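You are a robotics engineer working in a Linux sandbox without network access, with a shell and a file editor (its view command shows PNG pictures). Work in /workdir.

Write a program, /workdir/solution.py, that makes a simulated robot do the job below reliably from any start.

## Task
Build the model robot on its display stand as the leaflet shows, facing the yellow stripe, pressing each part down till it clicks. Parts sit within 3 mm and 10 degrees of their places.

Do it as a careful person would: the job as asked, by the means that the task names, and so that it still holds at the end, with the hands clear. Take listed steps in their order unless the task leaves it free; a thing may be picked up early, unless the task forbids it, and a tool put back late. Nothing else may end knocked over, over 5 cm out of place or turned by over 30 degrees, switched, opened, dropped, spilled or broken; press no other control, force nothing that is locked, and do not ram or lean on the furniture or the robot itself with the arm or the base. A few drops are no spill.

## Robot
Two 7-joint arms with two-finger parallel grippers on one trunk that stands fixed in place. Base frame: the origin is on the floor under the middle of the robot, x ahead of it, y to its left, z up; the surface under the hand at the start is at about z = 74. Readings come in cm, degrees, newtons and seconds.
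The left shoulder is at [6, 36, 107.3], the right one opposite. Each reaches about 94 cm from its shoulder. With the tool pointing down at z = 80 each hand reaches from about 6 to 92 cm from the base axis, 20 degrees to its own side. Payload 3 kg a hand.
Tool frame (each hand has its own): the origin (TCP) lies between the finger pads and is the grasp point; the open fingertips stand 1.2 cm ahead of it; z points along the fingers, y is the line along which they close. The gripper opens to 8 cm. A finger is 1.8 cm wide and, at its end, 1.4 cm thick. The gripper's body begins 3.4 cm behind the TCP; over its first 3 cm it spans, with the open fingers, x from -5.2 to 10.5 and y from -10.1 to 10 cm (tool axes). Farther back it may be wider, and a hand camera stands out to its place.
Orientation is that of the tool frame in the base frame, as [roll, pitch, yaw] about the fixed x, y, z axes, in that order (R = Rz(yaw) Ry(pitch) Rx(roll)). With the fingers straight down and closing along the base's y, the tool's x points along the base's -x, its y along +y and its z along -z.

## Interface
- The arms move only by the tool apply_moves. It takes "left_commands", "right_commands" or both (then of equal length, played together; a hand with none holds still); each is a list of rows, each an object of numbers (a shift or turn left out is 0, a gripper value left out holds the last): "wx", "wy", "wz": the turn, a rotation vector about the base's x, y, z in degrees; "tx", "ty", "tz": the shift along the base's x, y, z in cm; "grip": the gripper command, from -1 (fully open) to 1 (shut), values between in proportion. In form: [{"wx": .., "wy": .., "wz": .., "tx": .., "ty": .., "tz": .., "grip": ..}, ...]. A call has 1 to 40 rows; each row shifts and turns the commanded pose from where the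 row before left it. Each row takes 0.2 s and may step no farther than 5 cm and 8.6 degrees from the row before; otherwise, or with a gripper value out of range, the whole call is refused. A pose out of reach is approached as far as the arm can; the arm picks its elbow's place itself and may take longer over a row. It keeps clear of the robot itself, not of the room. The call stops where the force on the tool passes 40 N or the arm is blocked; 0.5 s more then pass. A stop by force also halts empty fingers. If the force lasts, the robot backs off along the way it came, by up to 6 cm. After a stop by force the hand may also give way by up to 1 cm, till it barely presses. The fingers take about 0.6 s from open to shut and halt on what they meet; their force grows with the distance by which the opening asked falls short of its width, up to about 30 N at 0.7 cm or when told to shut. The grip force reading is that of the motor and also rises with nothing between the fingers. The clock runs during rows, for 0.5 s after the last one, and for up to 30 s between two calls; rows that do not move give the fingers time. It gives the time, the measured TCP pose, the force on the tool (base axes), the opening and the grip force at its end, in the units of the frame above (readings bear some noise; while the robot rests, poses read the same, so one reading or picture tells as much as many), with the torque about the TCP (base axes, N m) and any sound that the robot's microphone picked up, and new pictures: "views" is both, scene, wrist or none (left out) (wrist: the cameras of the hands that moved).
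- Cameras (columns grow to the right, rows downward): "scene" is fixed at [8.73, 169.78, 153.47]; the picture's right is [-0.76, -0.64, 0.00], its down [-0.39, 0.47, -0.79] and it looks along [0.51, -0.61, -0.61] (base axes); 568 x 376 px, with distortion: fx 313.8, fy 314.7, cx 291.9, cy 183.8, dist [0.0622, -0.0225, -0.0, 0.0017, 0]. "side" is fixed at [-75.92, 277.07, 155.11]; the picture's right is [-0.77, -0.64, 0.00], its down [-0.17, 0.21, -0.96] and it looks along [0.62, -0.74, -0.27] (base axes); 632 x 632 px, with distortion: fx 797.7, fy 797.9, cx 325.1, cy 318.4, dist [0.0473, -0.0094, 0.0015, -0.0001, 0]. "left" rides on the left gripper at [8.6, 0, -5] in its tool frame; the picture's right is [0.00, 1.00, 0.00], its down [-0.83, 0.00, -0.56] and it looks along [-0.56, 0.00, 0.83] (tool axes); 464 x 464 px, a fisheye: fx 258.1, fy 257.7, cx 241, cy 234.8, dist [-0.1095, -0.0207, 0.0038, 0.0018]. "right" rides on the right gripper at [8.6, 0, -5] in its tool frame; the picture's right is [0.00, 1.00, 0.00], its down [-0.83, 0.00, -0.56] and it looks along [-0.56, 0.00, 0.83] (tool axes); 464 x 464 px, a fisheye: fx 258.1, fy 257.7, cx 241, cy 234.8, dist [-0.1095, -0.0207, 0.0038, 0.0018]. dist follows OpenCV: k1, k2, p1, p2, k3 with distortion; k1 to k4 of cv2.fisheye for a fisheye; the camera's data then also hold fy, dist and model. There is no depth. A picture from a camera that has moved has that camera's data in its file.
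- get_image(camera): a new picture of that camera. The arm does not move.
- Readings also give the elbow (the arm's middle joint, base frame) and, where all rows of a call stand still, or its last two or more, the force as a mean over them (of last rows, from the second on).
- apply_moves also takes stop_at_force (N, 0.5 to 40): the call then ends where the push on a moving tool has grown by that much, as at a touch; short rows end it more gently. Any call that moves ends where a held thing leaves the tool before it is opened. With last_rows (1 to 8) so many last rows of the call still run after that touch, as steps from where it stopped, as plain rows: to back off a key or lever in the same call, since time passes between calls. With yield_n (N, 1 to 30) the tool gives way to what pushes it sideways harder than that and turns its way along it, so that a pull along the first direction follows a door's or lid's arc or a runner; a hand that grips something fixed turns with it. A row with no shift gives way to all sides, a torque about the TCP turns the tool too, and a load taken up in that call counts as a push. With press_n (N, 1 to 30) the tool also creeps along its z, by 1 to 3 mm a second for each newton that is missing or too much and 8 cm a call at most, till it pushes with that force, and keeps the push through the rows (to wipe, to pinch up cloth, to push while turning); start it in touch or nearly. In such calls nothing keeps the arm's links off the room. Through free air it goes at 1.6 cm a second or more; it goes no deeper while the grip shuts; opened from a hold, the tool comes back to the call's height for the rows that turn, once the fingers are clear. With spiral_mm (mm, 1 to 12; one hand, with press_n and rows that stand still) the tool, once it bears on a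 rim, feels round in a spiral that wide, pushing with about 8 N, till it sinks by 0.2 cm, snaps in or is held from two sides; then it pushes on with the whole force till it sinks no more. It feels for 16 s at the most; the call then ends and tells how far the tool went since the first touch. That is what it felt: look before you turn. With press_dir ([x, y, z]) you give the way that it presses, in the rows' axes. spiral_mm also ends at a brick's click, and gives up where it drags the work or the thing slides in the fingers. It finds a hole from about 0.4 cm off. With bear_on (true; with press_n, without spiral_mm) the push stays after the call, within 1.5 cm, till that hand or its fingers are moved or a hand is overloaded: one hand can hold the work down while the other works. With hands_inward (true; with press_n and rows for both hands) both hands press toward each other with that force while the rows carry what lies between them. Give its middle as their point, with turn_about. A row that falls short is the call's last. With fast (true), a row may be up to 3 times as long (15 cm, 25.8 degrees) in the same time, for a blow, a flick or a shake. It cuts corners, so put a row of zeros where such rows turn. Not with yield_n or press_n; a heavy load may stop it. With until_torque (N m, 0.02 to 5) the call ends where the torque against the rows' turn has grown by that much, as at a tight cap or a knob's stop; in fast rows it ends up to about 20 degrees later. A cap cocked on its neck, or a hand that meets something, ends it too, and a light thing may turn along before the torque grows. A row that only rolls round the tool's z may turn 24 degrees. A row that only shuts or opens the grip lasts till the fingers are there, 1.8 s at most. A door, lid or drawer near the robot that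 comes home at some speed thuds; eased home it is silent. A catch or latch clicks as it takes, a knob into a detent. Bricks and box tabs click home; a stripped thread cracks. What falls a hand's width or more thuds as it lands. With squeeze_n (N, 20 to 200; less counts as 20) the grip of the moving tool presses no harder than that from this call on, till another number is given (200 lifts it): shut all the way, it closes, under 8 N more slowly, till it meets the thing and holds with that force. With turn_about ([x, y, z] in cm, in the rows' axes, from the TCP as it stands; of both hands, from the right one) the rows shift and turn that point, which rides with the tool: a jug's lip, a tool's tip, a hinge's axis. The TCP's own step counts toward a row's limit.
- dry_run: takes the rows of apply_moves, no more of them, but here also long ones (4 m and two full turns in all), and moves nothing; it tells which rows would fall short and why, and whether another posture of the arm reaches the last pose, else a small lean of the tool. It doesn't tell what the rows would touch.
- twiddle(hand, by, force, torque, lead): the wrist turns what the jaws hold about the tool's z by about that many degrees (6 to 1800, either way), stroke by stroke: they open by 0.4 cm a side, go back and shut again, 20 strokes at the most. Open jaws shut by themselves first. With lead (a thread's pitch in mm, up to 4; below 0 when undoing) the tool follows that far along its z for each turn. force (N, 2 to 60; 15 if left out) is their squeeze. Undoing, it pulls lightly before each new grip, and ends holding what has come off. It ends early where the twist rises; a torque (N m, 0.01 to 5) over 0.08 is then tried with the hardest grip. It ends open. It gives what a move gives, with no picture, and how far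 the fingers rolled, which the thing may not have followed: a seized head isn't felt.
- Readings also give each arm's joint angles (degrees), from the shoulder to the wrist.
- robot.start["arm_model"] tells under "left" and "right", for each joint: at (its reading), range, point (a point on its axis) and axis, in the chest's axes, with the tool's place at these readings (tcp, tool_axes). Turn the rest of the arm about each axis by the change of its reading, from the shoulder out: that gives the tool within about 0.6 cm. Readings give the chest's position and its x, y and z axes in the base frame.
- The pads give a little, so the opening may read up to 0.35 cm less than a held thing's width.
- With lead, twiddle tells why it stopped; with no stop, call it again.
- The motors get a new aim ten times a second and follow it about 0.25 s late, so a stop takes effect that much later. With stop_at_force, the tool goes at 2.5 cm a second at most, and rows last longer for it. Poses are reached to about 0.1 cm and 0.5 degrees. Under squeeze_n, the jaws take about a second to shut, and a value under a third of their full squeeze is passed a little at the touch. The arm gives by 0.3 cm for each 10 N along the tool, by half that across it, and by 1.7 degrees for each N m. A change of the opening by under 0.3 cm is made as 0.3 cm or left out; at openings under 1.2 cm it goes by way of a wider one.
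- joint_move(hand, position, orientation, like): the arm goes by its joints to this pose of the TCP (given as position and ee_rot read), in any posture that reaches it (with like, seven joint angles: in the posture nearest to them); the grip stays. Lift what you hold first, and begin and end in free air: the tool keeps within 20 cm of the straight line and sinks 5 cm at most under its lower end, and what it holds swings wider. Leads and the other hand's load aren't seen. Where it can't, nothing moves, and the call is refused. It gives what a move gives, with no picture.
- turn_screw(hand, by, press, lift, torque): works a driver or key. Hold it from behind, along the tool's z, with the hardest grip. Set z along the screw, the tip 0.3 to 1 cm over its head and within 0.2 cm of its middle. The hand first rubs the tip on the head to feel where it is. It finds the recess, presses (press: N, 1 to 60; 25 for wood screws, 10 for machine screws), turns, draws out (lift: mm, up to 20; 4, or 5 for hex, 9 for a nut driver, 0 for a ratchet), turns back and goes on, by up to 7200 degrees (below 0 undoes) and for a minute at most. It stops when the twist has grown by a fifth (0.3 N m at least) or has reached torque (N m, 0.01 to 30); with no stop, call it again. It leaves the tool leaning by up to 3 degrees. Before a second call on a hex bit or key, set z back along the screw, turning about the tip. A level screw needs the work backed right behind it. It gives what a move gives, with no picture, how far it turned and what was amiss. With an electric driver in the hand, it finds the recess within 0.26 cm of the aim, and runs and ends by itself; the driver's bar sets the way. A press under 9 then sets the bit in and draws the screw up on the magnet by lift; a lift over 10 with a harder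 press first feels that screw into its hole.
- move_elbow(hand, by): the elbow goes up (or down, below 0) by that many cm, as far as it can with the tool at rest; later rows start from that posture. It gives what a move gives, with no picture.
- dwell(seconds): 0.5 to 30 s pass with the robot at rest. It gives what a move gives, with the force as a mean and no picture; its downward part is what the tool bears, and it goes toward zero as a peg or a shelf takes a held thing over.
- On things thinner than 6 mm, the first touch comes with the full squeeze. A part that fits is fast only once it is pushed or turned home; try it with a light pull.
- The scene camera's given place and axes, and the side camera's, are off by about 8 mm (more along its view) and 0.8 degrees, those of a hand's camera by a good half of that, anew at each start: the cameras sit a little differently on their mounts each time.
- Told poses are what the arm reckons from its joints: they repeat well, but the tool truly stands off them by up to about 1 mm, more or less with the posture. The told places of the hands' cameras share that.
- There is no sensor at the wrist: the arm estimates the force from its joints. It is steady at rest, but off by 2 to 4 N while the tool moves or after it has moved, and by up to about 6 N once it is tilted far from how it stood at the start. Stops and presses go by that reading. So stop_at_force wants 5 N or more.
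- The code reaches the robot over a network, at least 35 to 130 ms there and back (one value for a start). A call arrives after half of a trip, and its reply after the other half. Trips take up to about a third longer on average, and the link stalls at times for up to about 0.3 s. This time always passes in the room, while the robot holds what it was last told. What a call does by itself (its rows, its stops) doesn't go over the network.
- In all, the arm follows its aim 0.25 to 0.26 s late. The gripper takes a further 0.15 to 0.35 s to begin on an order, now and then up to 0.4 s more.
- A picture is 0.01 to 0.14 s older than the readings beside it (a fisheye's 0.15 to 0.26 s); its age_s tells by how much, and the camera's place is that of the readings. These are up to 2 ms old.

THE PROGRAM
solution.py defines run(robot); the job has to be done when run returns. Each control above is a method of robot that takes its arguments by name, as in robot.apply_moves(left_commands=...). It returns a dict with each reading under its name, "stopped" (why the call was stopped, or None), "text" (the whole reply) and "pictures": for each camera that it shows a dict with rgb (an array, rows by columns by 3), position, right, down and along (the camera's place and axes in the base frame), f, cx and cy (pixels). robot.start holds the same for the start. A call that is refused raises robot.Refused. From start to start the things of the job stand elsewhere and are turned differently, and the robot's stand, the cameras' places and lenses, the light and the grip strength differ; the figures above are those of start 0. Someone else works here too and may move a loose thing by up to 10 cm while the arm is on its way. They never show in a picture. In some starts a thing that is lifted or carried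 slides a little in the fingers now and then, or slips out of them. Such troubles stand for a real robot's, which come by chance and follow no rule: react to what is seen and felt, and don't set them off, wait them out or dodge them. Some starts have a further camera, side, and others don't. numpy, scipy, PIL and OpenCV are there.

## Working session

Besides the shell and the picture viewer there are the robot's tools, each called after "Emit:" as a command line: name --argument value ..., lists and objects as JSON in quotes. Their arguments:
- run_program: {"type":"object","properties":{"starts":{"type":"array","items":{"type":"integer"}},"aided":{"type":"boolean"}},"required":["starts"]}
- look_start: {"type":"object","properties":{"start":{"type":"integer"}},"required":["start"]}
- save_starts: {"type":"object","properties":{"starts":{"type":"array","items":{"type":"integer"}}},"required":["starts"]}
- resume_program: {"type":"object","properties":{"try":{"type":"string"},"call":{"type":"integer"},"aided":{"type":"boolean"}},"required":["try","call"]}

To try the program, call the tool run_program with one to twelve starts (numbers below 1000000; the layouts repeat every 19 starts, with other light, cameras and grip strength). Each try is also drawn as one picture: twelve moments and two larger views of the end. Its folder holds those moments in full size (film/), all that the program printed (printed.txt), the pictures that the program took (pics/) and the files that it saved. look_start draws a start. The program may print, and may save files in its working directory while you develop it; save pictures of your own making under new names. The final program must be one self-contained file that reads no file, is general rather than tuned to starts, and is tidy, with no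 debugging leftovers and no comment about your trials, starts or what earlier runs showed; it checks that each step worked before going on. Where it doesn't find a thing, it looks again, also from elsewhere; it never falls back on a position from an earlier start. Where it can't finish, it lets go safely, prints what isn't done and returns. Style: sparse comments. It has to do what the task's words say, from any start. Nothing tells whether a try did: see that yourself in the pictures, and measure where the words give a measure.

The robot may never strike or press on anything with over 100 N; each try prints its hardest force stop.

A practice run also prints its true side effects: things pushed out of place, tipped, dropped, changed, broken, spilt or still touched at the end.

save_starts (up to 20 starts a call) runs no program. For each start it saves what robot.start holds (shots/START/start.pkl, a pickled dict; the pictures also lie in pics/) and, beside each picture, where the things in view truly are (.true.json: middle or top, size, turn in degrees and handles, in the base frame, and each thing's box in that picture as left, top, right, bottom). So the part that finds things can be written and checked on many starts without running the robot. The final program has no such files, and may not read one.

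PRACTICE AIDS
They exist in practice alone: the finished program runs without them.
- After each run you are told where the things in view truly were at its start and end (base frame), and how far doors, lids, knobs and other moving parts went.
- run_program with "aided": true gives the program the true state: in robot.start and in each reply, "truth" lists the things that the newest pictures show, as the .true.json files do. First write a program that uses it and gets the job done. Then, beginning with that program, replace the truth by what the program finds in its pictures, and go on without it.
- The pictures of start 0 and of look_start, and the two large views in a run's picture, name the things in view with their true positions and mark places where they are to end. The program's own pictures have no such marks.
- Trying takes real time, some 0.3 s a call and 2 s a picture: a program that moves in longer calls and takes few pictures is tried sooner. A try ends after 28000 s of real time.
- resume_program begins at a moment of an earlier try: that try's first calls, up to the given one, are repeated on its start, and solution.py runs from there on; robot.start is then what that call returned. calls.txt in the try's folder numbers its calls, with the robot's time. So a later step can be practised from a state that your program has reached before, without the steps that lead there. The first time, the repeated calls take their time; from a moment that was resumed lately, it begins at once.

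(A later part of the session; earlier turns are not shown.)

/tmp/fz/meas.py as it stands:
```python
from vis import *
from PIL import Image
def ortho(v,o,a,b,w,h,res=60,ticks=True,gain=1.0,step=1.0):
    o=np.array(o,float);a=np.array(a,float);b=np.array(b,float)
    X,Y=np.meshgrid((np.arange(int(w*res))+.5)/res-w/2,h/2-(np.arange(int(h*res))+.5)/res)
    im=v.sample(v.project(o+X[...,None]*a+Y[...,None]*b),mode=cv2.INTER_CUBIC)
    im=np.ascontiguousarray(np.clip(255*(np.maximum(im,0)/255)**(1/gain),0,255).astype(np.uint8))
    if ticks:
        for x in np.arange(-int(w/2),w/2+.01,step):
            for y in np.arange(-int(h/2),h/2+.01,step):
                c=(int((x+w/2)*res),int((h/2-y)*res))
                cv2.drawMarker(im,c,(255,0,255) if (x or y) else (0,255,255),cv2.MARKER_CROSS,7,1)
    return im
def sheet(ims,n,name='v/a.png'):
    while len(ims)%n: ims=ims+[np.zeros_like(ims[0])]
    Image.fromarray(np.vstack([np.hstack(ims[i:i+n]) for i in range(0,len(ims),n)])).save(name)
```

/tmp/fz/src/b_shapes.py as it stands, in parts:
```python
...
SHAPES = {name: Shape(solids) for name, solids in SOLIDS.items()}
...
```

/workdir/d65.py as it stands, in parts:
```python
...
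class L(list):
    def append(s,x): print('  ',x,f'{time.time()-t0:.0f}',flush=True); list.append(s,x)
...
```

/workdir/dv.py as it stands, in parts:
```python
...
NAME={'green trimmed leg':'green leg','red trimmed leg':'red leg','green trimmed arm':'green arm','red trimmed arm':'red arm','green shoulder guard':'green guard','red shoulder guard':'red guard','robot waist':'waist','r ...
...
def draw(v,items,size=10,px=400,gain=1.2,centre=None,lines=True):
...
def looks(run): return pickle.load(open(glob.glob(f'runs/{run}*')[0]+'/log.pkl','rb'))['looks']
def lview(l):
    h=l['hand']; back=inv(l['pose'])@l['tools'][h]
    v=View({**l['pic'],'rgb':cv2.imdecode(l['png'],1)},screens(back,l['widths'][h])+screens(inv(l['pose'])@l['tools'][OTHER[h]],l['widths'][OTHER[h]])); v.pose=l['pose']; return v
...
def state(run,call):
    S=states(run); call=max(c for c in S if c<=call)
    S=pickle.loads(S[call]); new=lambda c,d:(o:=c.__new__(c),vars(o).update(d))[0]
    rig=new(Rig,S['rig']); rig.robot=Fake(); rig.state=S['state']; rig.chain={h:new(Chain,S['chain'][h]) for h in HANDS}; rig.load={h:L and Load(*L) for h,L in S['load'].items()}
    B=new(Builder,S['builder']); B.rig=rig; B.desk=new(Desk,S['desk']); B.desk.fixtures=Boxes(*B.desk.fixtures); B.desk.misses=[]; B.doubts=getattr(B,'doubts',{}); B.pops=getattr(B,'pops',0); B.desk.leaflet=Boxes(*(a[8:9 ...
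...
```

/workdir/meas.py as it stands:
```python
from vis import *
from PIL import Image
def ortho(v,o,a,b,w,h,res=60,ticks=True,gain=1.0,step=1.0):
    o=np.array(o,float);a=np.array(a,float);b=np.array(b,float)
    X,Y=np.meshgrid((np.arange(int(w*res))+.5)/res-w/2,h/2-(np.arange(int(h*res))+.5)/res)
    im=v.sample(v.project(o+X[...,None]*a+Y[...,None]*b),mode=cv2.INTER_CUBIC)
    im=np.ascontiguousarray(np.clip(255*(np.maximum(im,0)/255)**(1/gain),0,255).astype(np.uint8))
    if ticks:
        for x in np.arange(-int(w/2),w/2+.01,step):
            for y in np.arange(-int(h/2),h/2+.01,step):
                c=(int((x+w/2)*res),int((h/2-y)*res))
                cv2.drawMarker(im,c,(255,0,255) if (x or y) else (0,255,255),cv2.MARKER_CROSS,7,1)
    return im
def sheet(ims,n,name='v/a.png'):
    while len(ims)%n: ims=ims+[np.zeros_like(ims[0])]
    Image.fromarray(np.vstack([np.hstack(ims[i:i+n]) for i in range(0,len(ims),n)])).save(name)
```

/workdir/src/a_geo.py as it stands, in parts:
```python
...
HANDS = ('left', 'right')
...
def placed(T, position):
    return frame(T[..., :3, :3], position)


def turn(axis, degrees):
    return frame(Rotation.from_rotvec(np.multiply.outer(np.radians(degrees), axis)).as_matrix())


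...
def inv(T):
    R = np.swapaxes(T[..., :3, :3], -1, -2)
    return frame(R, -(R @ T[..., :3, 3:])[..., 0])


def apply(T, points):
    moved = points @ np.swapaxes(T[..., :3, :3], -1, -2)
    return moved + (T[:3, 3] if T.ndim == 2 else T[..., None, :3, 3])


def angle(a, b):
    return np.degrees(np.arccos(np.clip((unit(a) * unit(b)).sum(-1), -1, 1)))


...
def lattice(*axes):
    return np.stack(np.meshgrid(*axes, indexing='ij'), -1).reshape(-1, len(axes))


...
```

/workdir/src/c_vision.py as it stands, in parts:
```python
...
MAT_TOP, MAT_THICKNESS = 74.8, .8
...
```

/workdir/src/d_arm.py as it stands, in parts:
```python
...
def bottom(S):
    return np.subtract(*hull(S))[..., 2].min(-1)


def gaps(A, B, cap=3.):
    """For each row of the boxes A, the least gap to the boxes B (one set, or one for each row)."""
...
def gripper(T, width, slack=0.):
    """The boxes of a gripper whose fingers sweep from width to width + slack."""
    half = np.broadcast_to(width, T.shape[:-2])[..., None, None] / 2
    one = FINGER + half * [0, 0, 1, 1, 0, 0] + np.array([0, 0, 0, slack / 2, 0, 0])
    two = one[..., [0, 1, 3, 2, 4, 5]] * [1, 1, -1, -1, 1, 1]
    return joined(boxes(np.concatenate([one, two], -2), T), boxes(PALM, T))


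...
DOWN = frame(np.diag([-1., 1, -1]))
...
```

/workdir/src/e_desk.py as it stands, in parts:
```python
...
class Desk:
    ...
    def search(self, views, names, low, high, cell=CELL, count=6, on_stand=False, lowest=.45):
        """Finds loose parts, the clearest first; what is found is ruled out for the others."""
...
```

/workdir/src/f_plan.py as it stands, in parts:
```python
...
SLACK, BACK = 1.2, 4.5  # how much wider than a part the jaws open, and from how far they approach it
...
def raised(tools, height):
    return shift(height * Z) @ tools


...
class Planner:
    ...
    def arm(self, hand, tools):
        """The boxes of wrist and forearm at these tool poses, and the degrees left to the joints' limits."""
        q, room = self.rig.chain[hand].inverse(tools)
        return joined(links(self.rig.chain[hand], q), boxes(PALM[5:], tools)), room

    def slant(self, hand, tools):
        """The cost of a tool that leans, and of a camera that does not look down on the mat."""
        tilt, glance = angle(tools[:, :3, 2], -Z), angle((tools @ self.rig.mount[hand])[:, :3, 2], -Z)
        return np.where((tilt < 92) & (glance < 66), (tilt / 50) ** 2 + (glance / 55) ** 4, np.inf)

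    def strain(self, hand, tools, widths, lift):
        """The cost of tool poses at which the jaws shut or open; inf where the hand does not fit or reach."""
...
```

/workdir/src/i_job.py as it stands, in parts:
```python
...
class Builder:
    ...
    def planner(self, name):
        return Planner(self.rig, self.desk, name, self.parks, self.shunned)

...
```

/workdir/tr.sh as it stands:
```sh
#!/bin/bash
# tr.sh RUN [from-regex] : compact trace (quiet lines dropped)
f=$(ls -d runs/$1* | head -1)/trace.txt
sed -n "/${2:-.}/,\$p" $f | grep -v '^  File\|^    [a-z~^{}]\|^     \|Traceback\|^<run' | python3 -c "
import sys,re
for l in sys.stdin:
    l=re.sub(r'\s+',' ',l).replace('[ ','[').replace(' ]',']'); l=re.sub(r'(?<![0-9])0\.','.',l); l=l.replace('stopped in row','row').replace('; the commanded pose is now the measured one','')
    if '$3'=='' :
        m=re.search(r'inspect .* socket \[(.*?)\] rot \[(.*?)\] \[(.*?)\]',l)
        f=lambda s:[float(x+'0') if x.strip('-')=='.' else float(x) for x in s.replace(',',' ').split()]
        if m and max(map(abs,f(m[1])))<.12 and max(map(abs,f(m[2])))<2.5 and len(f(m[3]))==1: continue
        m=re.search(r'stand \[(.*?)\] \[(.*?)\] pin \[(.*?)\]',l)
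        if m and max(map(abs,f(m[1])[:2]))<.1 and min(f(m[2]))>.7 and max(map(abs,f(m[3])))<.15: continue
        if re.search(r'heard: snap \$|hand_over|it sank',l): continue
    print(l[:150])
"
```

View /workdir/v/a.png

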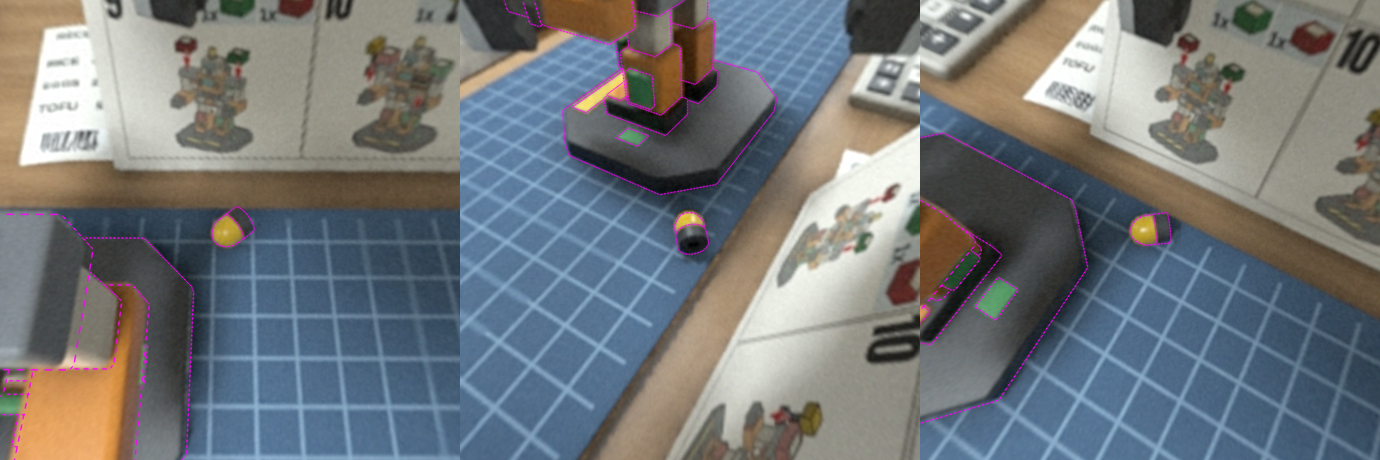

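```bash
cd /workdir && export OMP_NUM_THREADS=1 && cat fuzz.py; sed -n '/^PALM/,/^class Chain/p' src/d_arm.py | head -120; sed -n '/^def symmetries/,/^$/p;/^def rests/,/^$/p' src/b_shapes.py
```

```text
from fake import *
def case(seed):
    rng=np.random.default_rng(seed); run=rng.choice(['020_start59','019_start38','019_start41','019_start42','019_start43'])
    B=state(run,min(states(run))); d=B.desk; names=list(SEATS); k=rng.integers(13); n=names[k]
    D=shift([rng.uniform(57,77)-d.stand[0,3],rng.uniform(-10,10)-d.stand[1,3],0])
    d.stand,d.mat,d.fixtures=D@d.stand,D@d.mat,Boxes(D@d.fixtures.pose,d.fixtures.half); B.rig.mat=d.mat; B.parks={h:shift(d.mat[:3,3]+(-10,SIDE[h]*41,28))@DOWN for h in HANDS}
    d.built=tuple(names[:k]); d.parts={m:D@T for m,T in d.parts.items() if m in names[k+1:]}; B.rig.heard=('snap',)*k
    for h in HANDS: B.rig.state.update({h+'_position':B.parks[h][:3,3],h+'_ee_rot':[180,0,180],h+'_joint angles':B.rig.chain[h].inverse(B.parks[h][None])[0][0]})
    while True:
        R=rests(n,-5 if n=='beacon' else 4); r=rng.integers(len(R)); p=np.array([rng.uniform(-11,10),rng.uniform(-40,40),.02]); T=d.mat@shift(p)@turn(Z,rng.uniform(0,360))@R[r]
        if gaps(boxes(SHAPES[n].bounds,raised(T,.3)[None]),d.obstacles())[0]>.05: break
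    d.parts[n]=T
    return B,n,f'{seed} {n} stand {d.stand[:2,3].round()} at {p[:2].round()} up {R[r][2,:3].round(1)}'
if __name__=='__main__':
    for seed in eval(sys.argv[1]):
        B,n,text=case(seed); K=faked(B); t=time.time(); count=[0]; adv=B.advance
        def advance(name):
            count[0]+=1
            if count[0]>10: raise Lost('many')
            adv(name)
        B.advance=advance
        try: B.add(n); B.withdraw(); res='ok'
        except Lost as e: res='LOST'
        print(res,text,*K.steps,f'{time.time()-t:.0f}s',flush=True)
PALM = np.array([(-3.2, 3.2, -6, 6, -11.5, -3.4), (-2.6, 2.6, -10.2, 10.2, -10.5, -3.4),
                 (-5.3, -3, -1.7, 1.7, -8.4, -4.8), (7.4, 11.1, -1.7, 1.7, -8.6, -4.6),
                 (3, 8.5, -1.2, 1.2, -10, -6.5), (-4.5, 4.5, -4.5, 4.5, -26, -11.5), (-3.5, 3.5, -9, 9, -15.5, -11.5)])
FINGER_SHAPE, PALM_SHAPE = (Shape([block(DARK, *bounds) for bounds in part], 20) for part in (FINGER, PALM))


def screens(T, width):
    """A gripper as shapes that hide things from a camera."""
    return [(PALM_SHAPE, T)] + [(FINGER_SHAPE, T @ turn(Z, side) @ shift(width / 2 * Y)) for side in (0, 180)]


def gripper(T, width, slack=0.):
    """The boxes of a gripper whose fingers sweep from width to width + slack."""
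    half = np.broadcast_to(width, T.shape[:-2])[..., None, None] / 2
    one = FINGER + half * [0, 0, 1, 1, 0, 0] + np.array([0, 0, 0, slack / 2, 0, 0])
    two = one[..., [0, 1, 3, 2, 4, 5]] * [1, 1, -1, -1, 1, 1]
    return joined(boxes(np.concatenate([one, two], -2), T), boxes(PALM, T))


def links(chain, q):
    """The boxes of wrist, forearm and elbow."""
    _, axes, points = chain.forward(np.radians(q))
    parts, forearm = [], axes[:, 4] * np.sign(((points[:, 3] - points[:, 5]) * axes[:, 4]).sum(1))[:, None]
    for joint, along, bounds in ((5, unit(points[:, 6] - points[:, 5]), [(-5.5, 13.5, -5.5, 5.5, -5.5, 5.5)]),
                                 (5, forearm, [(-5.5, 40, -6, 6, -6.5, 6.5), (-4.8, 26, -4.8, 4.8, 0, 13)]),
                                 (3, forearm, [(-6, 6, -6, 6, -11, 11)])):
        R = np.stack([along, np.cross(axes[:, joint], along), axes[:, joint]], 2)
        parts.append(boxes(bounds, frame(R, points[:, joint])))
    return joined(*parts)


# ---------------------------------------------------------------- motion

DOWN = frame(np.diag([-1., 1, -1]))
STILL = [{}] * 3
EMPTY = .15  # what shut jaws read at most with nothing between them


def route(A, B, extra=0., step=np.inf):
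    """Poses on the straight way from A to B; the tool rolls by extra degrees more than it must."""
    tilt = swing(A[:3, 2], B[:3, 2])
    roll = heading(inv(tilt @ A) @ B) + extra
    tilt = untwist(tilt)[3:]
    share = np.linspace(0, 1, int(max(apart(A, B)[0] / step, (np.degrees(norm(tilt)) + abs(roll)) / 8)) + 2)
    poses = frame(Rotation.from_rotvec(np.outer(share, tilt)).as_matrix()) @ A @ turn(Z, share * roll)
    return placed(poses, np.linspace(A[:3, 3], B[:3, 3], len(share)))


def rows(poses):
    spin = Rotation.from_matrix(poses[1:, :3, :3] @ poses[:-1, :3, :3].transpose(0, 2, 1)).as_rotvec(degrees=True)
    steps = np.hstack([np.diff(poses[:, :3, 3], axis=0), spin])
    return [dict(zip(('tx', 'ty', 'tz', 'wx', 'wy', 'wz'), map(float, step))) for step in steps]


def fall_risk(mat, points):
    """The rough chance that a part which falls from these points ends off the desk, at the leaflet or on the stand."""
    x, y, z = apply(inv(mat), points).T
    distances = np.maximum([x + 15, 14 - x, np.hypot(x - 3.5, y) - 7], 0)
    return (1, .4, .1) @ np.exp(-distances / (1 + .35 * np.abs(z)))


class Roadmap:
    """Ways between two tool poses along a given run of turns. A node is a place and an index into the turns.

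    free tells for tool poses whether they can be taken, toll what a centimetre of the way costs there.
    """

    def __init__(self, turns, free, toll):
        self.turns, self.free, self.toll = turns, free, toll
        self.turning = Slerp(np.arange(len(turns)), Rotation.from_matrix(turns[:, :3, :3]))
        self.ends = np.c_[turns[[0, -1], :3, 3], [0, len(turns) - 1]]

    def poses(self, nodes):
        return frame(self.turning(np.clip(nodes[:, 3], *self.ends[:, 3])).as_matrix(), nodes[:, :3])

    def leg(self, a, b):
        return self.poses(np.linspace(a, b, int(max(norm((b - a)[:3]) / 2.5, abs(b[3] - a[3]))) + 2))

    def price(self, nodes):
        return sum(norm(b - a) * self.toll(self.leg(a, b)).mean() for a, b in zip(nodes, nodes[1:]))

    def nodes(self):
        """The two ends, then the free ones of the nodes on rays from them and on a lattice round them."""
        low, high = self.ends.min(0) - (15, 12, 0, 0), self.ends.max(0) + (12, 15, 0, 0)
        found = [lattice(np.arange(low[0], high[0], 5), np.arange(low[1], high[1], 6), MAT_TOP + np.array([4, 7, 11, 16, 21, 26, 31]),
                         np.linspace(0, high[3], int(high[3] / 5) + 2))]
        for end, back in zip(self.ends, -self.turns[[0, -1], :3, 2]):
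            found += [end + np.outer((3, 6, 10), [*unit(ray), 0]) for ray in (back, back + Z, Z, X, -X, Y, -Y)]
        found = np.vstack(found)
        return np.vstack([self.ends, found[self.free(self.poses(found))]])

    def search(self):
        """The nodes of the cheapest free way, or None. Only the legs of promising ways are checked."""
        nodes, checked = self.nodes(), set()
        tolls = self.toll(self.poses(nodes))
        i, j = cKDTree(nodes).query_pairs(8.2, output_type='ndarray').T
        graph = sparse.csr_matrix(((norm(nodes[i] - nodes[j]) + .1) * (tolls[i] + tolls[j]), (i, j)), (len(nodes),) * 2)
        for _ in range(60):
            distance, onward = dijkstra(graph, False, 1, True)
            if distance[0] > 1e8:
                break
            path = [0]
            while path[-1] != 1:
                path.append(onward[path[-1]])
            legs = {leg: self.leg(*nodes[list(leg)]) for leg in map(tuple, np.sort([path[:-1], path[1:]], 0).T) if leg not in checked}
            verdicts = iter(self.free(np.concatenate([*legs.values()])) if legs else ())
            blocked = [leg for leg, poses in legs.items() if not all([next(verdicts) for _ in poses])]
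            if not blocked:
                return nodes[path]
            checked.update(legs)
            for leg in blocked:
                graph[leg] = 1e9
        return None

    def way(self, careful):
        """The poses of a free way, or None. Only a careful one is weighed against the straight way."""
        straight = self.leg(*self.ends)
        fallback = straight if self.free(straight).all() else None
        nodes = self.search() if careful or fallback is None else None
        if nodes is None:
def symmetries(name):
    period = {'beacon': 15, 'mallet': 180, 'green guard': 180, 'red guard': 180}.get(name, 360)
    return turn(Z, np.arange(0, 360, period))

def rests(name, steadiness):
    """The poses on the plane z = 0, with the middle over the origin, from which a part takes so many degrees to tip."""
    shape = SHAPES[name]
    volumes = [ConvexHull(solid.corners).volume for solid in shape.solids]
    centre = np.average([solid.corners.mean(0) for solid in shape.solids], 0, volumes)
    hull = ConvexHull(shape.corners)
    found = []
    for face in hull.equations[np.argsort(-(hull.equations @ np.r_[centre, 1]))]:
        foot = centre - (face @ np.r_[centre, 1]) * face[:3]
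        touching = shape.corners[shape.corners @ face[:3] + face[3] > -.01]
        T = swing(face[:3], -Z)
        edges = ConvexHull(apply(T, touching)[:, :2]).equations
        steady = np.degrees(np.arctan2(-(edges @ np.r_[apply(T, foot)[:2], 1]).max(), norm(centre - foot)))
        twins = symmetries(name)[:, :3, :3] @ -face[:3]
        if steady > steadiness and all(angle(twins, U[2, :3]).min() > 20 for U in found):
            found.append(shift([*-apply(T, shape.middle)[:2], -face[3]]) @ T)
    return found if name != 'stand' else [shift(1.4 * Z)]
```

```bash
cd /workdir && export OMP_NUM_THREADS=1 && grep -n "^FINGER" -A1 src/d_arm.py; cat > d75.py <<'EOF'
from dv import *
B=state('029_start127',612); d=B.desk; n='beacon'; T=d.parts[n]; P=B.planner(n); m=apply(T,SHAPES[n].middle); print(m,T[:3,2],apply(inv(d.mat),m))
yaw,pitch,roll=lattice(np.arange(0,360,10),np.arange(-70,71,10),np.arange(-50,51,10)).T
tools=placed(turn(Z,yaw)@turn(Y,pitch)@turn(X,roll)@DOWN,m); w=np.full(len(tools),2.)
lift=np.maximum(MAT_TOP+.15-bottom(gripper(tools,w,SLACK)),0); tools=raised(tools,lift[:,None])
for h in HANDS:
    c=P.strain(h,tools,w,3); ok=np.isfinite(c); print(h,ok.sum())
    for i in np.flatnonzero(ok)[np.argsort((c+abs(roll)/5)[ok])][:12]: print('  ',yaw[i],pitch[i],roll[i],'lift %.2f cost %.1f'%(lift[i],c[i]),'misalign',round(90-angle(tools[i,:3,1],T[:3,2])))
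g=gaps(gripper(tools,w,SLACK),P.obstacles,1.); print('gripper free',(g>.1).sum(),[(r,((g>.1)&(abs(roll)==r)).sum()) for r in range(0,51,10)])
for i in np.flatnonzero((g>.1)&(roll==0)): print(yaw[i],pitch[i],'gap %.2f'%g[i],'slant',P.slant('right',tools[i:i+1]),'room',P.arm('right',tools[i:i+1])[1].round(),'misalign',round(90-angle(tools[i,:3,1],T[:3,2])))
EOF
python3 d75.py
```

```text
120:FINGER = np.array([(-.9, .9, 0, 1.45, -.6, 1.2), (-1, 1, 0, 2, -1.4, -.6), (-1.05, 1.05, 0, 2.55, -3.4, -1.4)])
121-PALM = np.array([(-3.2, 3.2, -6, 6, -11.5, -3.4), (-2.6, 2.6, -10.2, 10.2, -10.5, -3.4),
--
124:FINGER_SHAPE, PALM_SHAPE = (Shape([block(DARK, *bounds) for bounds in part], 20) for part in (FINGER, PALM))
125-
[ 78.79 -18.9   75.56] [-0.66  0.76  0.01] [10.31 -8.81  0.76]
left 0
right 84
   0 10 20 lift 1.69 cost 1.4 misalign 43
   350 20 20 lift 1.74 cost 2.6 misalign 30
   350 10 30 lift 2.08 cost 1.7 misalign 29
   0 10 30 lift 2.08 cost 1.7 misalign 37
   350 20 30 lift 2.31 cost 1.9 misalign 25
   340 20 30 lift 2.31 cost 2.1 misalign 16
   0 0 30 lift 1.96 cost 2.4 misalign 41
   10 10 30 lift 2.08 cost 2.4 misalign 45
   290 50 30 lift 2.77 cost 2.5 misalign -41
   280 50 30 lift 2.77 cost 2.5 misalign -50
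   340 30 30 lift 2.56 cost 2.5 misalign 12
   10 0 30 lift 1.96 cost 2.7 misalign 49
gripper free 300 [(0, np.int64(5)), (10, np.int64(21)), (20, np.int64(46)), (30, np.int64(57)), (40, np.int64(75)), (50, np.int64(96))]
70 -70 gap 0.15 slant [inf] room [47.] misalign 61
70 -60 gap 0.15 slant [inf] room [48.] misalign 61
80 -70 gap 0.15 slant [inf] room [43.] misalign 51
80 -60 gap 0.15 slant [inf] room [44.] misalign 51
90 -70 gap 0.15 slant [inf] room [38.] misalign 41
```

```bash
cd /workdir && export OMP_NUM_THREADS=1 && ./tr.sh 029_start128 SHIELD | cut -c1-130 | head -24; echo; ./tr.sh 029_start128 'RED ARM' | cut -c1-130 | head -12;  echo; grep -E "stand \[" runs/029_start135/trace.txt | awk '{print}' | sed 's/  */ /g' | python3 -c "
import sys,re
for l in sys.stdin:
    v=[float(x) for x in re.search(r'stand \[(.*?)\]',l)[1].split()]
    if abs(v[2])>.8 or max(map(abs,v[:2]))>.15: print(l,end='')
"; ./tr.sh 029_start135 'BEACON' | cut -c1-130 | head -12; ./tr.sh 029_start132 'GREEN LEG' | cut -c1-130 | head -12; ./tr.sh 029_start130 'RED LEG' | cut -c1-130 | head -12
```

```text
[924] SHIELD t 1650 cpu 349 
[934] elbow left 20 -> 6 tool [.02 .1] 1s 
[935] search [140, 141] shield missing ['shield'] best .49 off {} 12s 
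[935] search [140, 141] shield missing [] best .74 off {'shield': 44.9} 2s 
[945] elbow right 50 -> 23 tool [.04 .] 1s 
[946] search [142, 143] shield missing [] best .79 off {'shield': 46.4} 12s 
[946] TROUBLE no grasp reaches the shield [.46, .41, .38] 
[950] elbow right 19 -> 6 tool [.09 .1] 1s 
[954] search [144, 145] shield missing ['shield'] best .69 off {} 12s 
[954] search [144, 145] shield missing [] best .68 off {'shield': 60.4} 7s 
[964] elbow left 17 -> 17 tool [. .] 1s 
[965] search [146, 147] shield missing [] best .64 off {'shield': 58.4} 13s 
[965] TROUBLE no grasp reaches the shield [.45, .39, .37] 
[965] survey 
[988] search [148, 149, 150, 151, 152, 153] shield missing [] best 1.26 off {'shield': .1} 4s 
[995] search [154, 155] shield missing [] best 1.19 off {'shield': .1} 2s 
[1002] seized right close x [-. .5 .5] [-. -1. .] w 1.54 1.56 like [1.11] 
[1004] plan right pass 11.8 tilt 45 3s 
[1007] inspect right [158] socket [-.07 -.04 .1] rot [-1.3 13.6 -1.2] [.53, .32, .54, .49, .11, .44, .4, .48] 
[1007] plan right pass 12.6 tilt 60 3s 
[1010] inspect right [159] socket [.2 .03 -.23] rot [-.4 -10.5 .8] [.54, .44, .44, .5, .2, .32, .5, .41] 
[1010] plan right pass 12.1 tilt 60 2s 
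[1013] inspect right [160] socket [-.03 .06 -.11] rot [-1.2 6.5 .9] [.52, .35, .53, .46, .25, .39, .45, .44] 
[1013] plan right pass 12.3 tilt 45 2s 

[499] RED ARM t 864 cpu 198 
[509] search [85, 86] red arm missing [] best .99 off {'red arm': .2} 1s 
[518] seized right close z [-.38 -2.43 -3.66] [-1. -.3 .] w 1.82 1.77 like [.82] 
[520] plan right pass 12.9 tilt 45 2s 
[527] elbow left 17 -> 17 tool [.01 .] 1s 
[533] seized left close y [-.45 . 1.69] [.3 . -1.] w 1.96 1.96 like [.78] 
[540] plan left seat 5.5 tilt 16 2s 
[545] brace -1.0 [6.23 . 14.36] [-1. . -.3] 2.6 look 93 off 6 
[564] bear 4 at [.06 .03 .13] F [-1. -. 5.] n 10 
[577] heard: snap, pop 
[577] bear 32 at [.05 .02 -.01] F [-4. 1. 18.] snap, pop n 10 
[577] rungs .01|-2,0,9 -.08|0,0,0 ; .01|-2,0,9 -.07|1,0,0 ; .02|-2,0,9 -.17|0,0,0 ; .02|-2,-0,8 -.19|0,0,3 ; .01|-1,-1,10 -.19|0,0

[982] stand [-0.23 0.03 3.71] [0.53] pin [-0.04 -0.03 0.01]
[985] stand [-0.07 -0.05 3.19] [0.84] pin [-0.03 -0.05 0.01]
[555] BEACON t 840 cpu 106 
[562] search [85, 86] beacon missing [] best .85 off {'beacon': .1} 2s 
[568] STOP row 9 (right hand): the force on the tool changed by as much as was asked [array([., ., .])] 
[569] TROUBLE the right hand did not get hold of the beacon [.35, .35, .85] 
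[576] search [88, 89] beacon missing [] best .82 off {'beacon': .1} 2s 
[583] seized right close z [-.01 1.03 1.03] [.2 -1. -.1] w 2.25 1.93 like [.8] 
[585] inspect right [91] socket [.04 .15 .13] rot [-4.5 -1.2 2.6] [.81, .81, .74, .81, .7, .69, .8, .47] 
[585] plan right lay 20.9 tilt 14 11s 
[585] lay 
[588] inspect right [92] socket [-.02 -.01 -.02] rot [-.2 -.1 .1] [.82, .89, .75, .88, .0, .06, .87] 
[598] search [93, 94] beacon missing [] best .91 off {'beacon': .1} 1s 
[608] seized right close x [.25 .92 1.29] [-.3 -.9 -.3] w 1.6 1.4 like [.78] 
[49] GREEN LEG t 74 cpu 50 
[56] search [15, 16] green leg missing [] best .78 off {'green leg': .0} 1s 
[63] seized right close y [.6 -.62 .68] [-1. . -.3] w 4.76 4.81 like [.85] 
[65] plan right pass 6.4 tilt 30 1s 
[68] TROUBLE the green leg does not sit in the right hand as expected [-.28, -.25, -.18] 
[68] put_down 
[80] search [20, 21] green leg missing ['green leg'] best 0 off {} 1s 
[80] search [20, 21] green leg missing [] best .88 off {'green leg': .0} 1s 
[87] search [22, 23] green leg missing [] best .85 off {'green leg': .0} 1s 
[98] seized left close y [.75 -.62 .75] [-1. . -.] w 4.76 4.81 like [.88] 
[100] inspect left [25] socket [-.04 -.05 -.1] rot [1. .8 -.4] [.69, .69, .54, .69, .07, .5, .64] 
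[100] plan left pass 5.8 tilt 30 1s 
[120] RED LEG t 193 cpu 47 
[130] search [26, 27] red leg missing [] best .84 off {'red leg': .0} 1s 
[139] seized left close y [.5 -.62 .75] [-1. . -.] w 4.76 4.8 like [.9] 
[141] TROUBLE the red leg does not sit in the left hand as expected [.04, .14, -.22] 
[141] put_down 
[144] STOP row 29 (left hand): the force on the tool changed by as much as was asked [array([1., ., -.])] 
[153] search [30, 31] red leg missing [] best .93 off {'red leg': .0} 1s 
[160] seized left close y [.5 -.62 .75] [-1. -. -.] w 4.76 4.8 like [.95] 
[162] plan left pass 6.0 tilt 30 1s 
[174] seized right close y [-. -.17 4.5] [. . -1.] w 3.25 3.23 like [.97] 
[181] plan right seat .9 tilt 0 0s 
[184] inspect right [39] socket [.18 .06 .16] rot [-.3 1.1 .6] [.62, .62, .62, .4, .45, .48, .13] 
```

```bash
cd /workdir && export OMP_NUM_THREADS=1 && python3 - <<'EOF'
from dv import *
L=looks('029_start128'); ims=[]
for i,j in((140,140),(142,144),(143,144),(146,148),(158,None),(160,None)):
    l=L[i]; T=L[j]['parts']['shield'] if j else l['held'][1]; print(apply(inv(l['mat']),apply(T,SHAPES['shield'].middle)))
    ims.append(draw(lview(l),[(SHAPES['shield'],T)],16 if j else 9,400))
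sheet(ims,3)
EOF
head -3 runs/029_start128/trace.txt | cut -c1-200; ./tr.sh 029_start128 '^.1013' | cut -c1-130 | head -24; ./tr.sh 029_start128 '^.42[0-9]' v | cut -c1-130 | head -12; ./tr.sh 029_start135 'MALLET' v | cut -c1-230 | sed -n '1,/^.985/p' | grep -v inspect
```

```text
[14.43 12.55  1.12]
[18.47  2.38  0.29]
[18.47  2.38  0.29]
[25.75 12.31  0.64]
[  2.36 -27.55  10.01]
[ -2.87 -27.73  10.11]
[49]   search [1, 2, 3, 4, 5, 6, 7, 8, 9, 10, 11, 12, 13, 14] 13 missing [] best 1.14 off {} 27s
[49] GREEN LEG t 78 cpu 41
[56]   search [15, 16] green leg missing ['green leg'] best 0.23 off {} 2s
[1013] inspect right [160] socket [-.03 .06 -.11] rot [-1.2 6.5 .9] [.52, .35, .53, .46, .25, .39, .45, .44] 
[1013] plan right pass 12.3 tilt 45 2s 
[1016] elbow right 54 -> 29 tool [.08 .54] 1s 
[1017] inspect right [161] socket [.02 -.07 .12] rot [-1.1 -7.6 -2.3] [.63, .56, .49, .65, .2, .36, .64, .52] 
[1017] plan right pass 12.1 tilt 60 2s 
[1020] inspect right [162] socket [.02 -.02 .01] rot [.1 -.3 .2] [.47, .31, .52, .47, .22, .39, .43] 
[1025] inspect right [163, 164] socket [.03 .01 .04] rot [3. -3.6 1.4] [.64, .39, .47, .64, .18, .04, .21, .51] 
[1029] seized left close y [-. -1.3 3.5] [. . -1.] w .4 .42 like [.51] 
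[1036] plan left seat 5.1 tilt 1 2s 
[1041] brace 1.0 [7. -3.49 5.52] [-1. . -.2] 1.8 look 166 off 7 
[1045] inspect left [169] socket [-. -.02 -.01] rot [-.2 -.1 -.2] [.62, .62, .61, .68, .53, .52, .52] 
[1058] bear 4 at [.03 . .55] F [1. . 5.] n 8 
[1060] bear 6 at [.03 .01 .55] F [1. 1. 7.] n 2 
[1074] bear 4 at [-.04 -.02 .54] F [-. . 6.] n 11 
[1074] bear 6 at [-.04 -.02 .54] F [-. . 6.] n 0 
[1095] bear 4 at [.06 -.07 .04] F [1. 2. 6.] n 17 
[1107] bear 32 at [.07 -.03 -.07] F [-2. 4. 16.] snap n 9 
[1107] rungs .03|2,2,6 -.01|0,0,-0 ; .03|1,2,6 .11|-0,0,0 ; .03|2,2,6 .18|-2,-1,-2 ; .02|2,2,7 .22|-0,0,-4 ; .02|-0,3,9 .26|1,0,-9
[422] seized right close y [1. . 1.75] [-1. -. -.] w 1.96 2.01 like [.9] 
[424] inspect right [77] socket [. -.02 -.] rot [. .2 -.] [.55, .54, .22, .52, -.06, .22, .35] 
[424] plan right seat 16.0 tilt 90 3s 
[429] brace -1.0 [-4.29 .24 13.06] [.9 -.3 -.3] 2.7 look 77 off 23 
[431] inspect right [78, 79] socket [.01 .02 -.07] rot [-.4 1.7 .3] [.98] 
[431] TROUBLE the stand is not where it was [.3, .3] 
[433] find_stand 
[443] plan right seat 14.8 tilt 88 3s 
[448] brace -1.0 [-4.29 .24 13.06] [.9 -.3 -.3] 2.7 look 81 off 7 
[450] inspect right [82, 83] socket [-.01 -.02 .05] rot [.3 -1.3 -.2] [.96] 
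[450] stand [-.01 -.03 -.03] [.95] pin [-.06 .01 .04] 
[452] inspect right [84] socket [-. -.02 -.] rot [.1 .1 .] [.99] 
[854] MALLET t 1322 cpu 195 
[864] search [118, 119] mallet missing [] best .89 off {'mallet': .1} 1s 
[871] seized right close y [1. . .75] [-1. . .] w 1.36 1.35 like [.87] 
[873] plan right pass 8.0 tilt 45 7s 
[873] hand_over 
[876] plan right pass 8.0 tilt 45 6s 
[876] hand_over 
[887] seized left close x [. . 5.5] [. -. -1.] w 1.56 1.52 like [.51] 
[893] plan left seat 1.9 tilt 1 7s 
[899] brace 1.0 [-6.38 -5.56 5.88] [. 1. -.1] .8 look 127 off 7 
[901] stand [.01 -.03 -.21] [.79] pin [-.06 -.07 -.] 
[903] stand [-.01 .01 -.] [.78] pin [-.06 -.05 -.01] 
[922] bear 4 at [.04 -.02 .13] F [. -. 5.] n 15 
[932] heard: snap 
[932] bear 32 at [.02 .01 .05] F [-3. 1. 19.] snap n 7 
[932] rungs -.00|-0,-0,7 .05|0,-1,-2 ; .00|0,-1,8 .05|0,-0,-4 ; .01|-2,1,12 .06|1,-0,-8 ; .02|-2,0,15 .09|1,-0,-13 ; .02|-2,0,17 .10|0,-0,-14 ; .02|-3
[937] SHIELD t 1480 cpu 233 
[946] search [131, 132] shield missing [] best 1.07 off {'shield': .1} 2s 
[953] seized right close x [. .5 .5] [. -1. .] w 1.54 1.55 like [1.17] 
[955] plan right pass 12.1 tilt 45 3s 
[955] hand_over 
[958] elbow right 86 -> 23 tool [.04 .1] 2s 
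[963] elbow left 131 -> 146 tool [.05 .1] 1s 
[968] seized left close y [-. -1.3 3.5] [. . -1.] w .4 .4 like [.72] 
[974] plan left seat 5.2 tilt 0 2s 
[980] elbow right 16 -> 16 tool [.01 .1] 1s 
[980] brace 1.0 [7. -3.49 5.52] [-1. . -.2] 1.8 look 139 off 16 
[982] stand [-.23 .03 3.71] [.53] pin [-.04 -.03 .01] 
```

View /workdir/v/a.png

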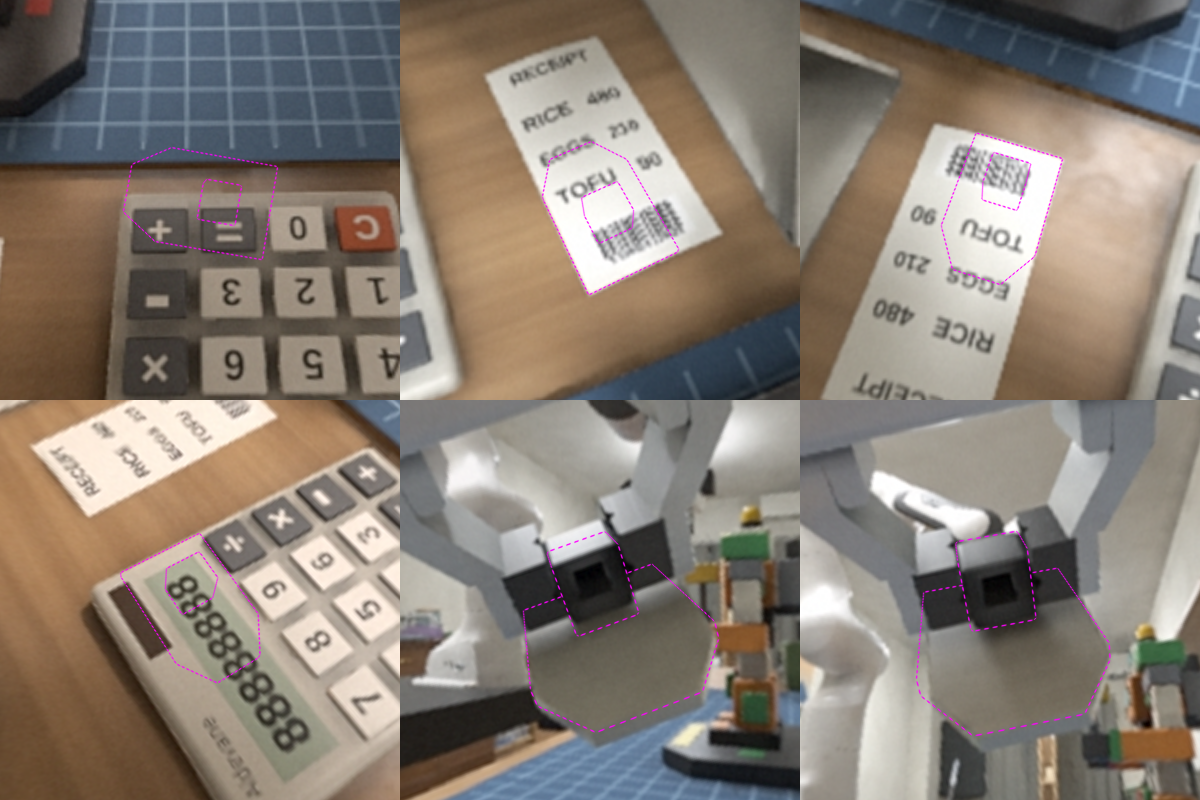

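```bash
cd /workdir && export OMP_NUM_THREADS=1 && grep -n "search\|survey" runs/029_start128/trace.txt | head -8 | cut -c1-200; grep "shield" runs/029_start128/trace.txt | head -4 | cut -c1-200; sed -n '/^def desk_map/,/^$/p' src/c_vision.py; python3 - <<'EOF'
from dv import *
L=looks('029_start135')
for i in range(128,len(L)):
    l=L[i]; tr={NAME.get(t['name'],t['name']):t for t in l['truth']}
    print(i,l['call'],l['hand'],[(k,tr[k]['centre'],[v for kk,v in tr[k].items() if 'turn' in kk or 'yaw' in kk]) for k in('stand','chest') if k in tr][:1], 'qL',l['joints']['left'].round(),'qR',l['joints']['right'].round())
EOF
```

```text
1:[49]   search [1, 2, 3, 4, 5, 6, 7, 8, 9, 10, 11, 12, 13, 14] 13 missing [] best 1.14 off {} 27s
3:[56]   search [15, 16] green leg missing ['green leg'] best 0.23 off {} 2s
4:[56]   search [15, 16] green leg missing ['green leg'] best 0.23 off {} 3s
5:[56]   survey
6:[81]   search [15, 16, 17, 18, 19, 20, 21, 22] 13 missing ['green leg'] best 1.1 off {'shield': 58.2} 36s
7:[81]   search [15, 16] green leg missing ['green leg'] best 0.23 off {} 3s
8:[81]   survey
9:[105]   search [15, 16, 23, 24, 25, 26, 27, 28] 13 missing [] best 1.2 off {'shield': 54.9} 50s
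[81]   search [15, 16, 17, 18, 19, 20, 21, 22] 13 missing ['green leg'] best 1.1 off {'shield': 58.2} 36s
[105]   search [15, 16, 23, 24, 25, 26, 27, 28] 13 missing [] best 1.2 off {'shield': 54.9} 50s
[935]   search [140, 141] shield missing ['shield'] best 0.49 off {} 12s
[935]   search [140, 141] shield missing [] best 0.74 off {'shield': 44.9} 2s
def desk_map(views, places, colours):
    """The mean odds of some colours at places on the desk."""
    total = count = 1e-6
    for view in views:
        weight = view.clear(places) * unit(view.eye - places)[:, 2] ** 4
        total = total + weight * view.odds(colours, view.project(places))
        count = count + weight
    return total / count * (count > .02)

128 900 left [('stand', [72.2, 0.0, 75.8], [-90.0])] qL [  -5.   38.   38.   92.  -26.   60. -138.] qR [  41.   48.    7.  107. -132.   72.  -22.]
129 901 right [('stand', [72.2, 0.0, 75.8], [-90.0])] qL [  -5.   38.   38.   92.  -26.   60. -138.] qR [  41.   48.    7.  107. -132.   72.  -22.]
130 903 left [('stand', [72.2, 0.0, 75.8], [-90.0])] qL [  -4.   40.   37.   93.  -27.   57. -138.] qR [  41.   48.    7.  107. -132.   72.  -22.]
131 943 right [('chest', [72.9, 0.4, 87.3], [-83.0])] qL [-19.  -0.  14. 126.   0.  54.  -5.] qR [-18.  46.  26.  86. -23.  54.  -4.]
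132 946 right [('chest', [72.9, 0.4, 87.3], [-83.0])] qL [-19.  -0.  14. 126.   0.  54.  -5.] qR [-2. 45.  9. 87. -9. 49. 91.]
133 950 right [('chest', [72.9, 0.4, 87.3], [-83.0])] qL [-19.  -0.  14. 126.   0.  54.  -5.] qR [-14.  48.  22.  88. -21.  49.  26.]
134 955 right [('chest', [72.9, 0.4, 87.3], [-83.0])] qL [-19.  -0.  14. 126.   0.  54.  -5.] qR [-14.  50.  21.  88. -21.  47.  25.]
135 959 right [('chest', [72.9, 0.4, 87.3], [-83.0])] qL [-19.  -0.  14. 126.   0.  54.  -5.] qR [ -22.   40.   23.  101.   40.   52. -167.]
136 964 right [('stand', [72.2, 0.3, 75.8], [-83.0])] qL [  60.   63.  -19.   82.   10.  -23. -113.] qR [ -22.   40.   23.  102.   40.   52. -167.]
137 965 left [('stand', [72.2, 0.3, 75.8], [-83.0])] qL [  60.   63.  -19.   82.   10.  -23. -113.] qR [ -22.   40.   23.  102.   40.   52. -167.]
138 971 left [('chest', [72.9, 0.4, 87.3], [-83.0])] qL [  61.   73.  -24.   66.   14.  -12. -110.] qR [ -26.   36.   22.  101.   38.   57. -166.]
139 972 right [('chest', [72.9, 0.4, 87.3], [-83.0])] qL [  61.   73.  -24.   66.   14.  -12. -110.] qR [ -26.   36.   22.  101.   38.   57. -166.]
140 981 left [('stand', [72.2, 0.3, 75.8], [-83.0])] qL [ 57.  44. -31.  78.  23.  64. -67.] qR [-7. 53. 16. 95. 79. 70. 55.]
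141 982 right [('stand', [72.2, 0.3, 75.8], [-83.0])] qL [ 57.  44. -31.  78.  23.  64. -67.] qR [-7. 53. 16. 95. 79. 70. 55.]
142 985 left [('stand', [72.2, 0.3, 75.8], [-83.0])] qL [ 56.  48. -29.  78.  25.  60. -65.] qR [-7. 53. 16. 95. 79. 70. 55.]
```

```bash
cd /workdir && export OMP_NUM_THREADS=1 && sed -n '930,946p' runs/029_start135/calls.txt | cut -c1-220; python3 - <<'EOF'
from dv import *
L=looks('029_start128'); ims=[]
for i in (3,15,16,20,26,29):
    l=L[i]; tr={NAME.get(t['name'],t['name']):t for t in l['truth']}; print(i,l['hand'],tr.get('green leg',{}).get('centre'),tr.get('shield',{}).get('centre'))
for i in (15,16,20,21,22,28): ims.append(cv2.resize(lview(L[i]).rgb.astype(np.uint8),(440,440)))
sheet(ims,3)
EOF
```

```text
930 1468.0 s apply_moves
931 1468.7 s apply_moves
932 1469.5 s apply_moves
933 1470.6 s apply_moves
934 1472.0 s apply_moves
935 1475.1 s apply_moves
936 1476.3 s apply_moves
937 1479.5 s apply_moves
938 1479.7 s dry_run
939 1485.7 s apply_moves
940 1487.1 s apply_moves
941 1488.4 s dry_run
942 1496.2 s apply_moves
943 1496.2 s get_image
944 1496.6 s dry_run
945 1500.6 s apply_moves
946 1500.6 s get_image
3 left [44.5, -11.8, 76.3] [55.0, -45.9, 75.9]
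15 right [44.5, -11.8, 76.3] [55.0, -45.9, 75.9]
16 right [46.3, -18.0, 76.3] [55.0, -45.9, 75.9]
20 right [46.3, -18.0, 76.3] [55.0, -45.9, 75.9]
26 right [46.3, -18.0, 76.3] [55.0, -45.9, 75.9]
29 right [46.3, -18.0, 76.3] [55.0, -45.9, 75.9]
```

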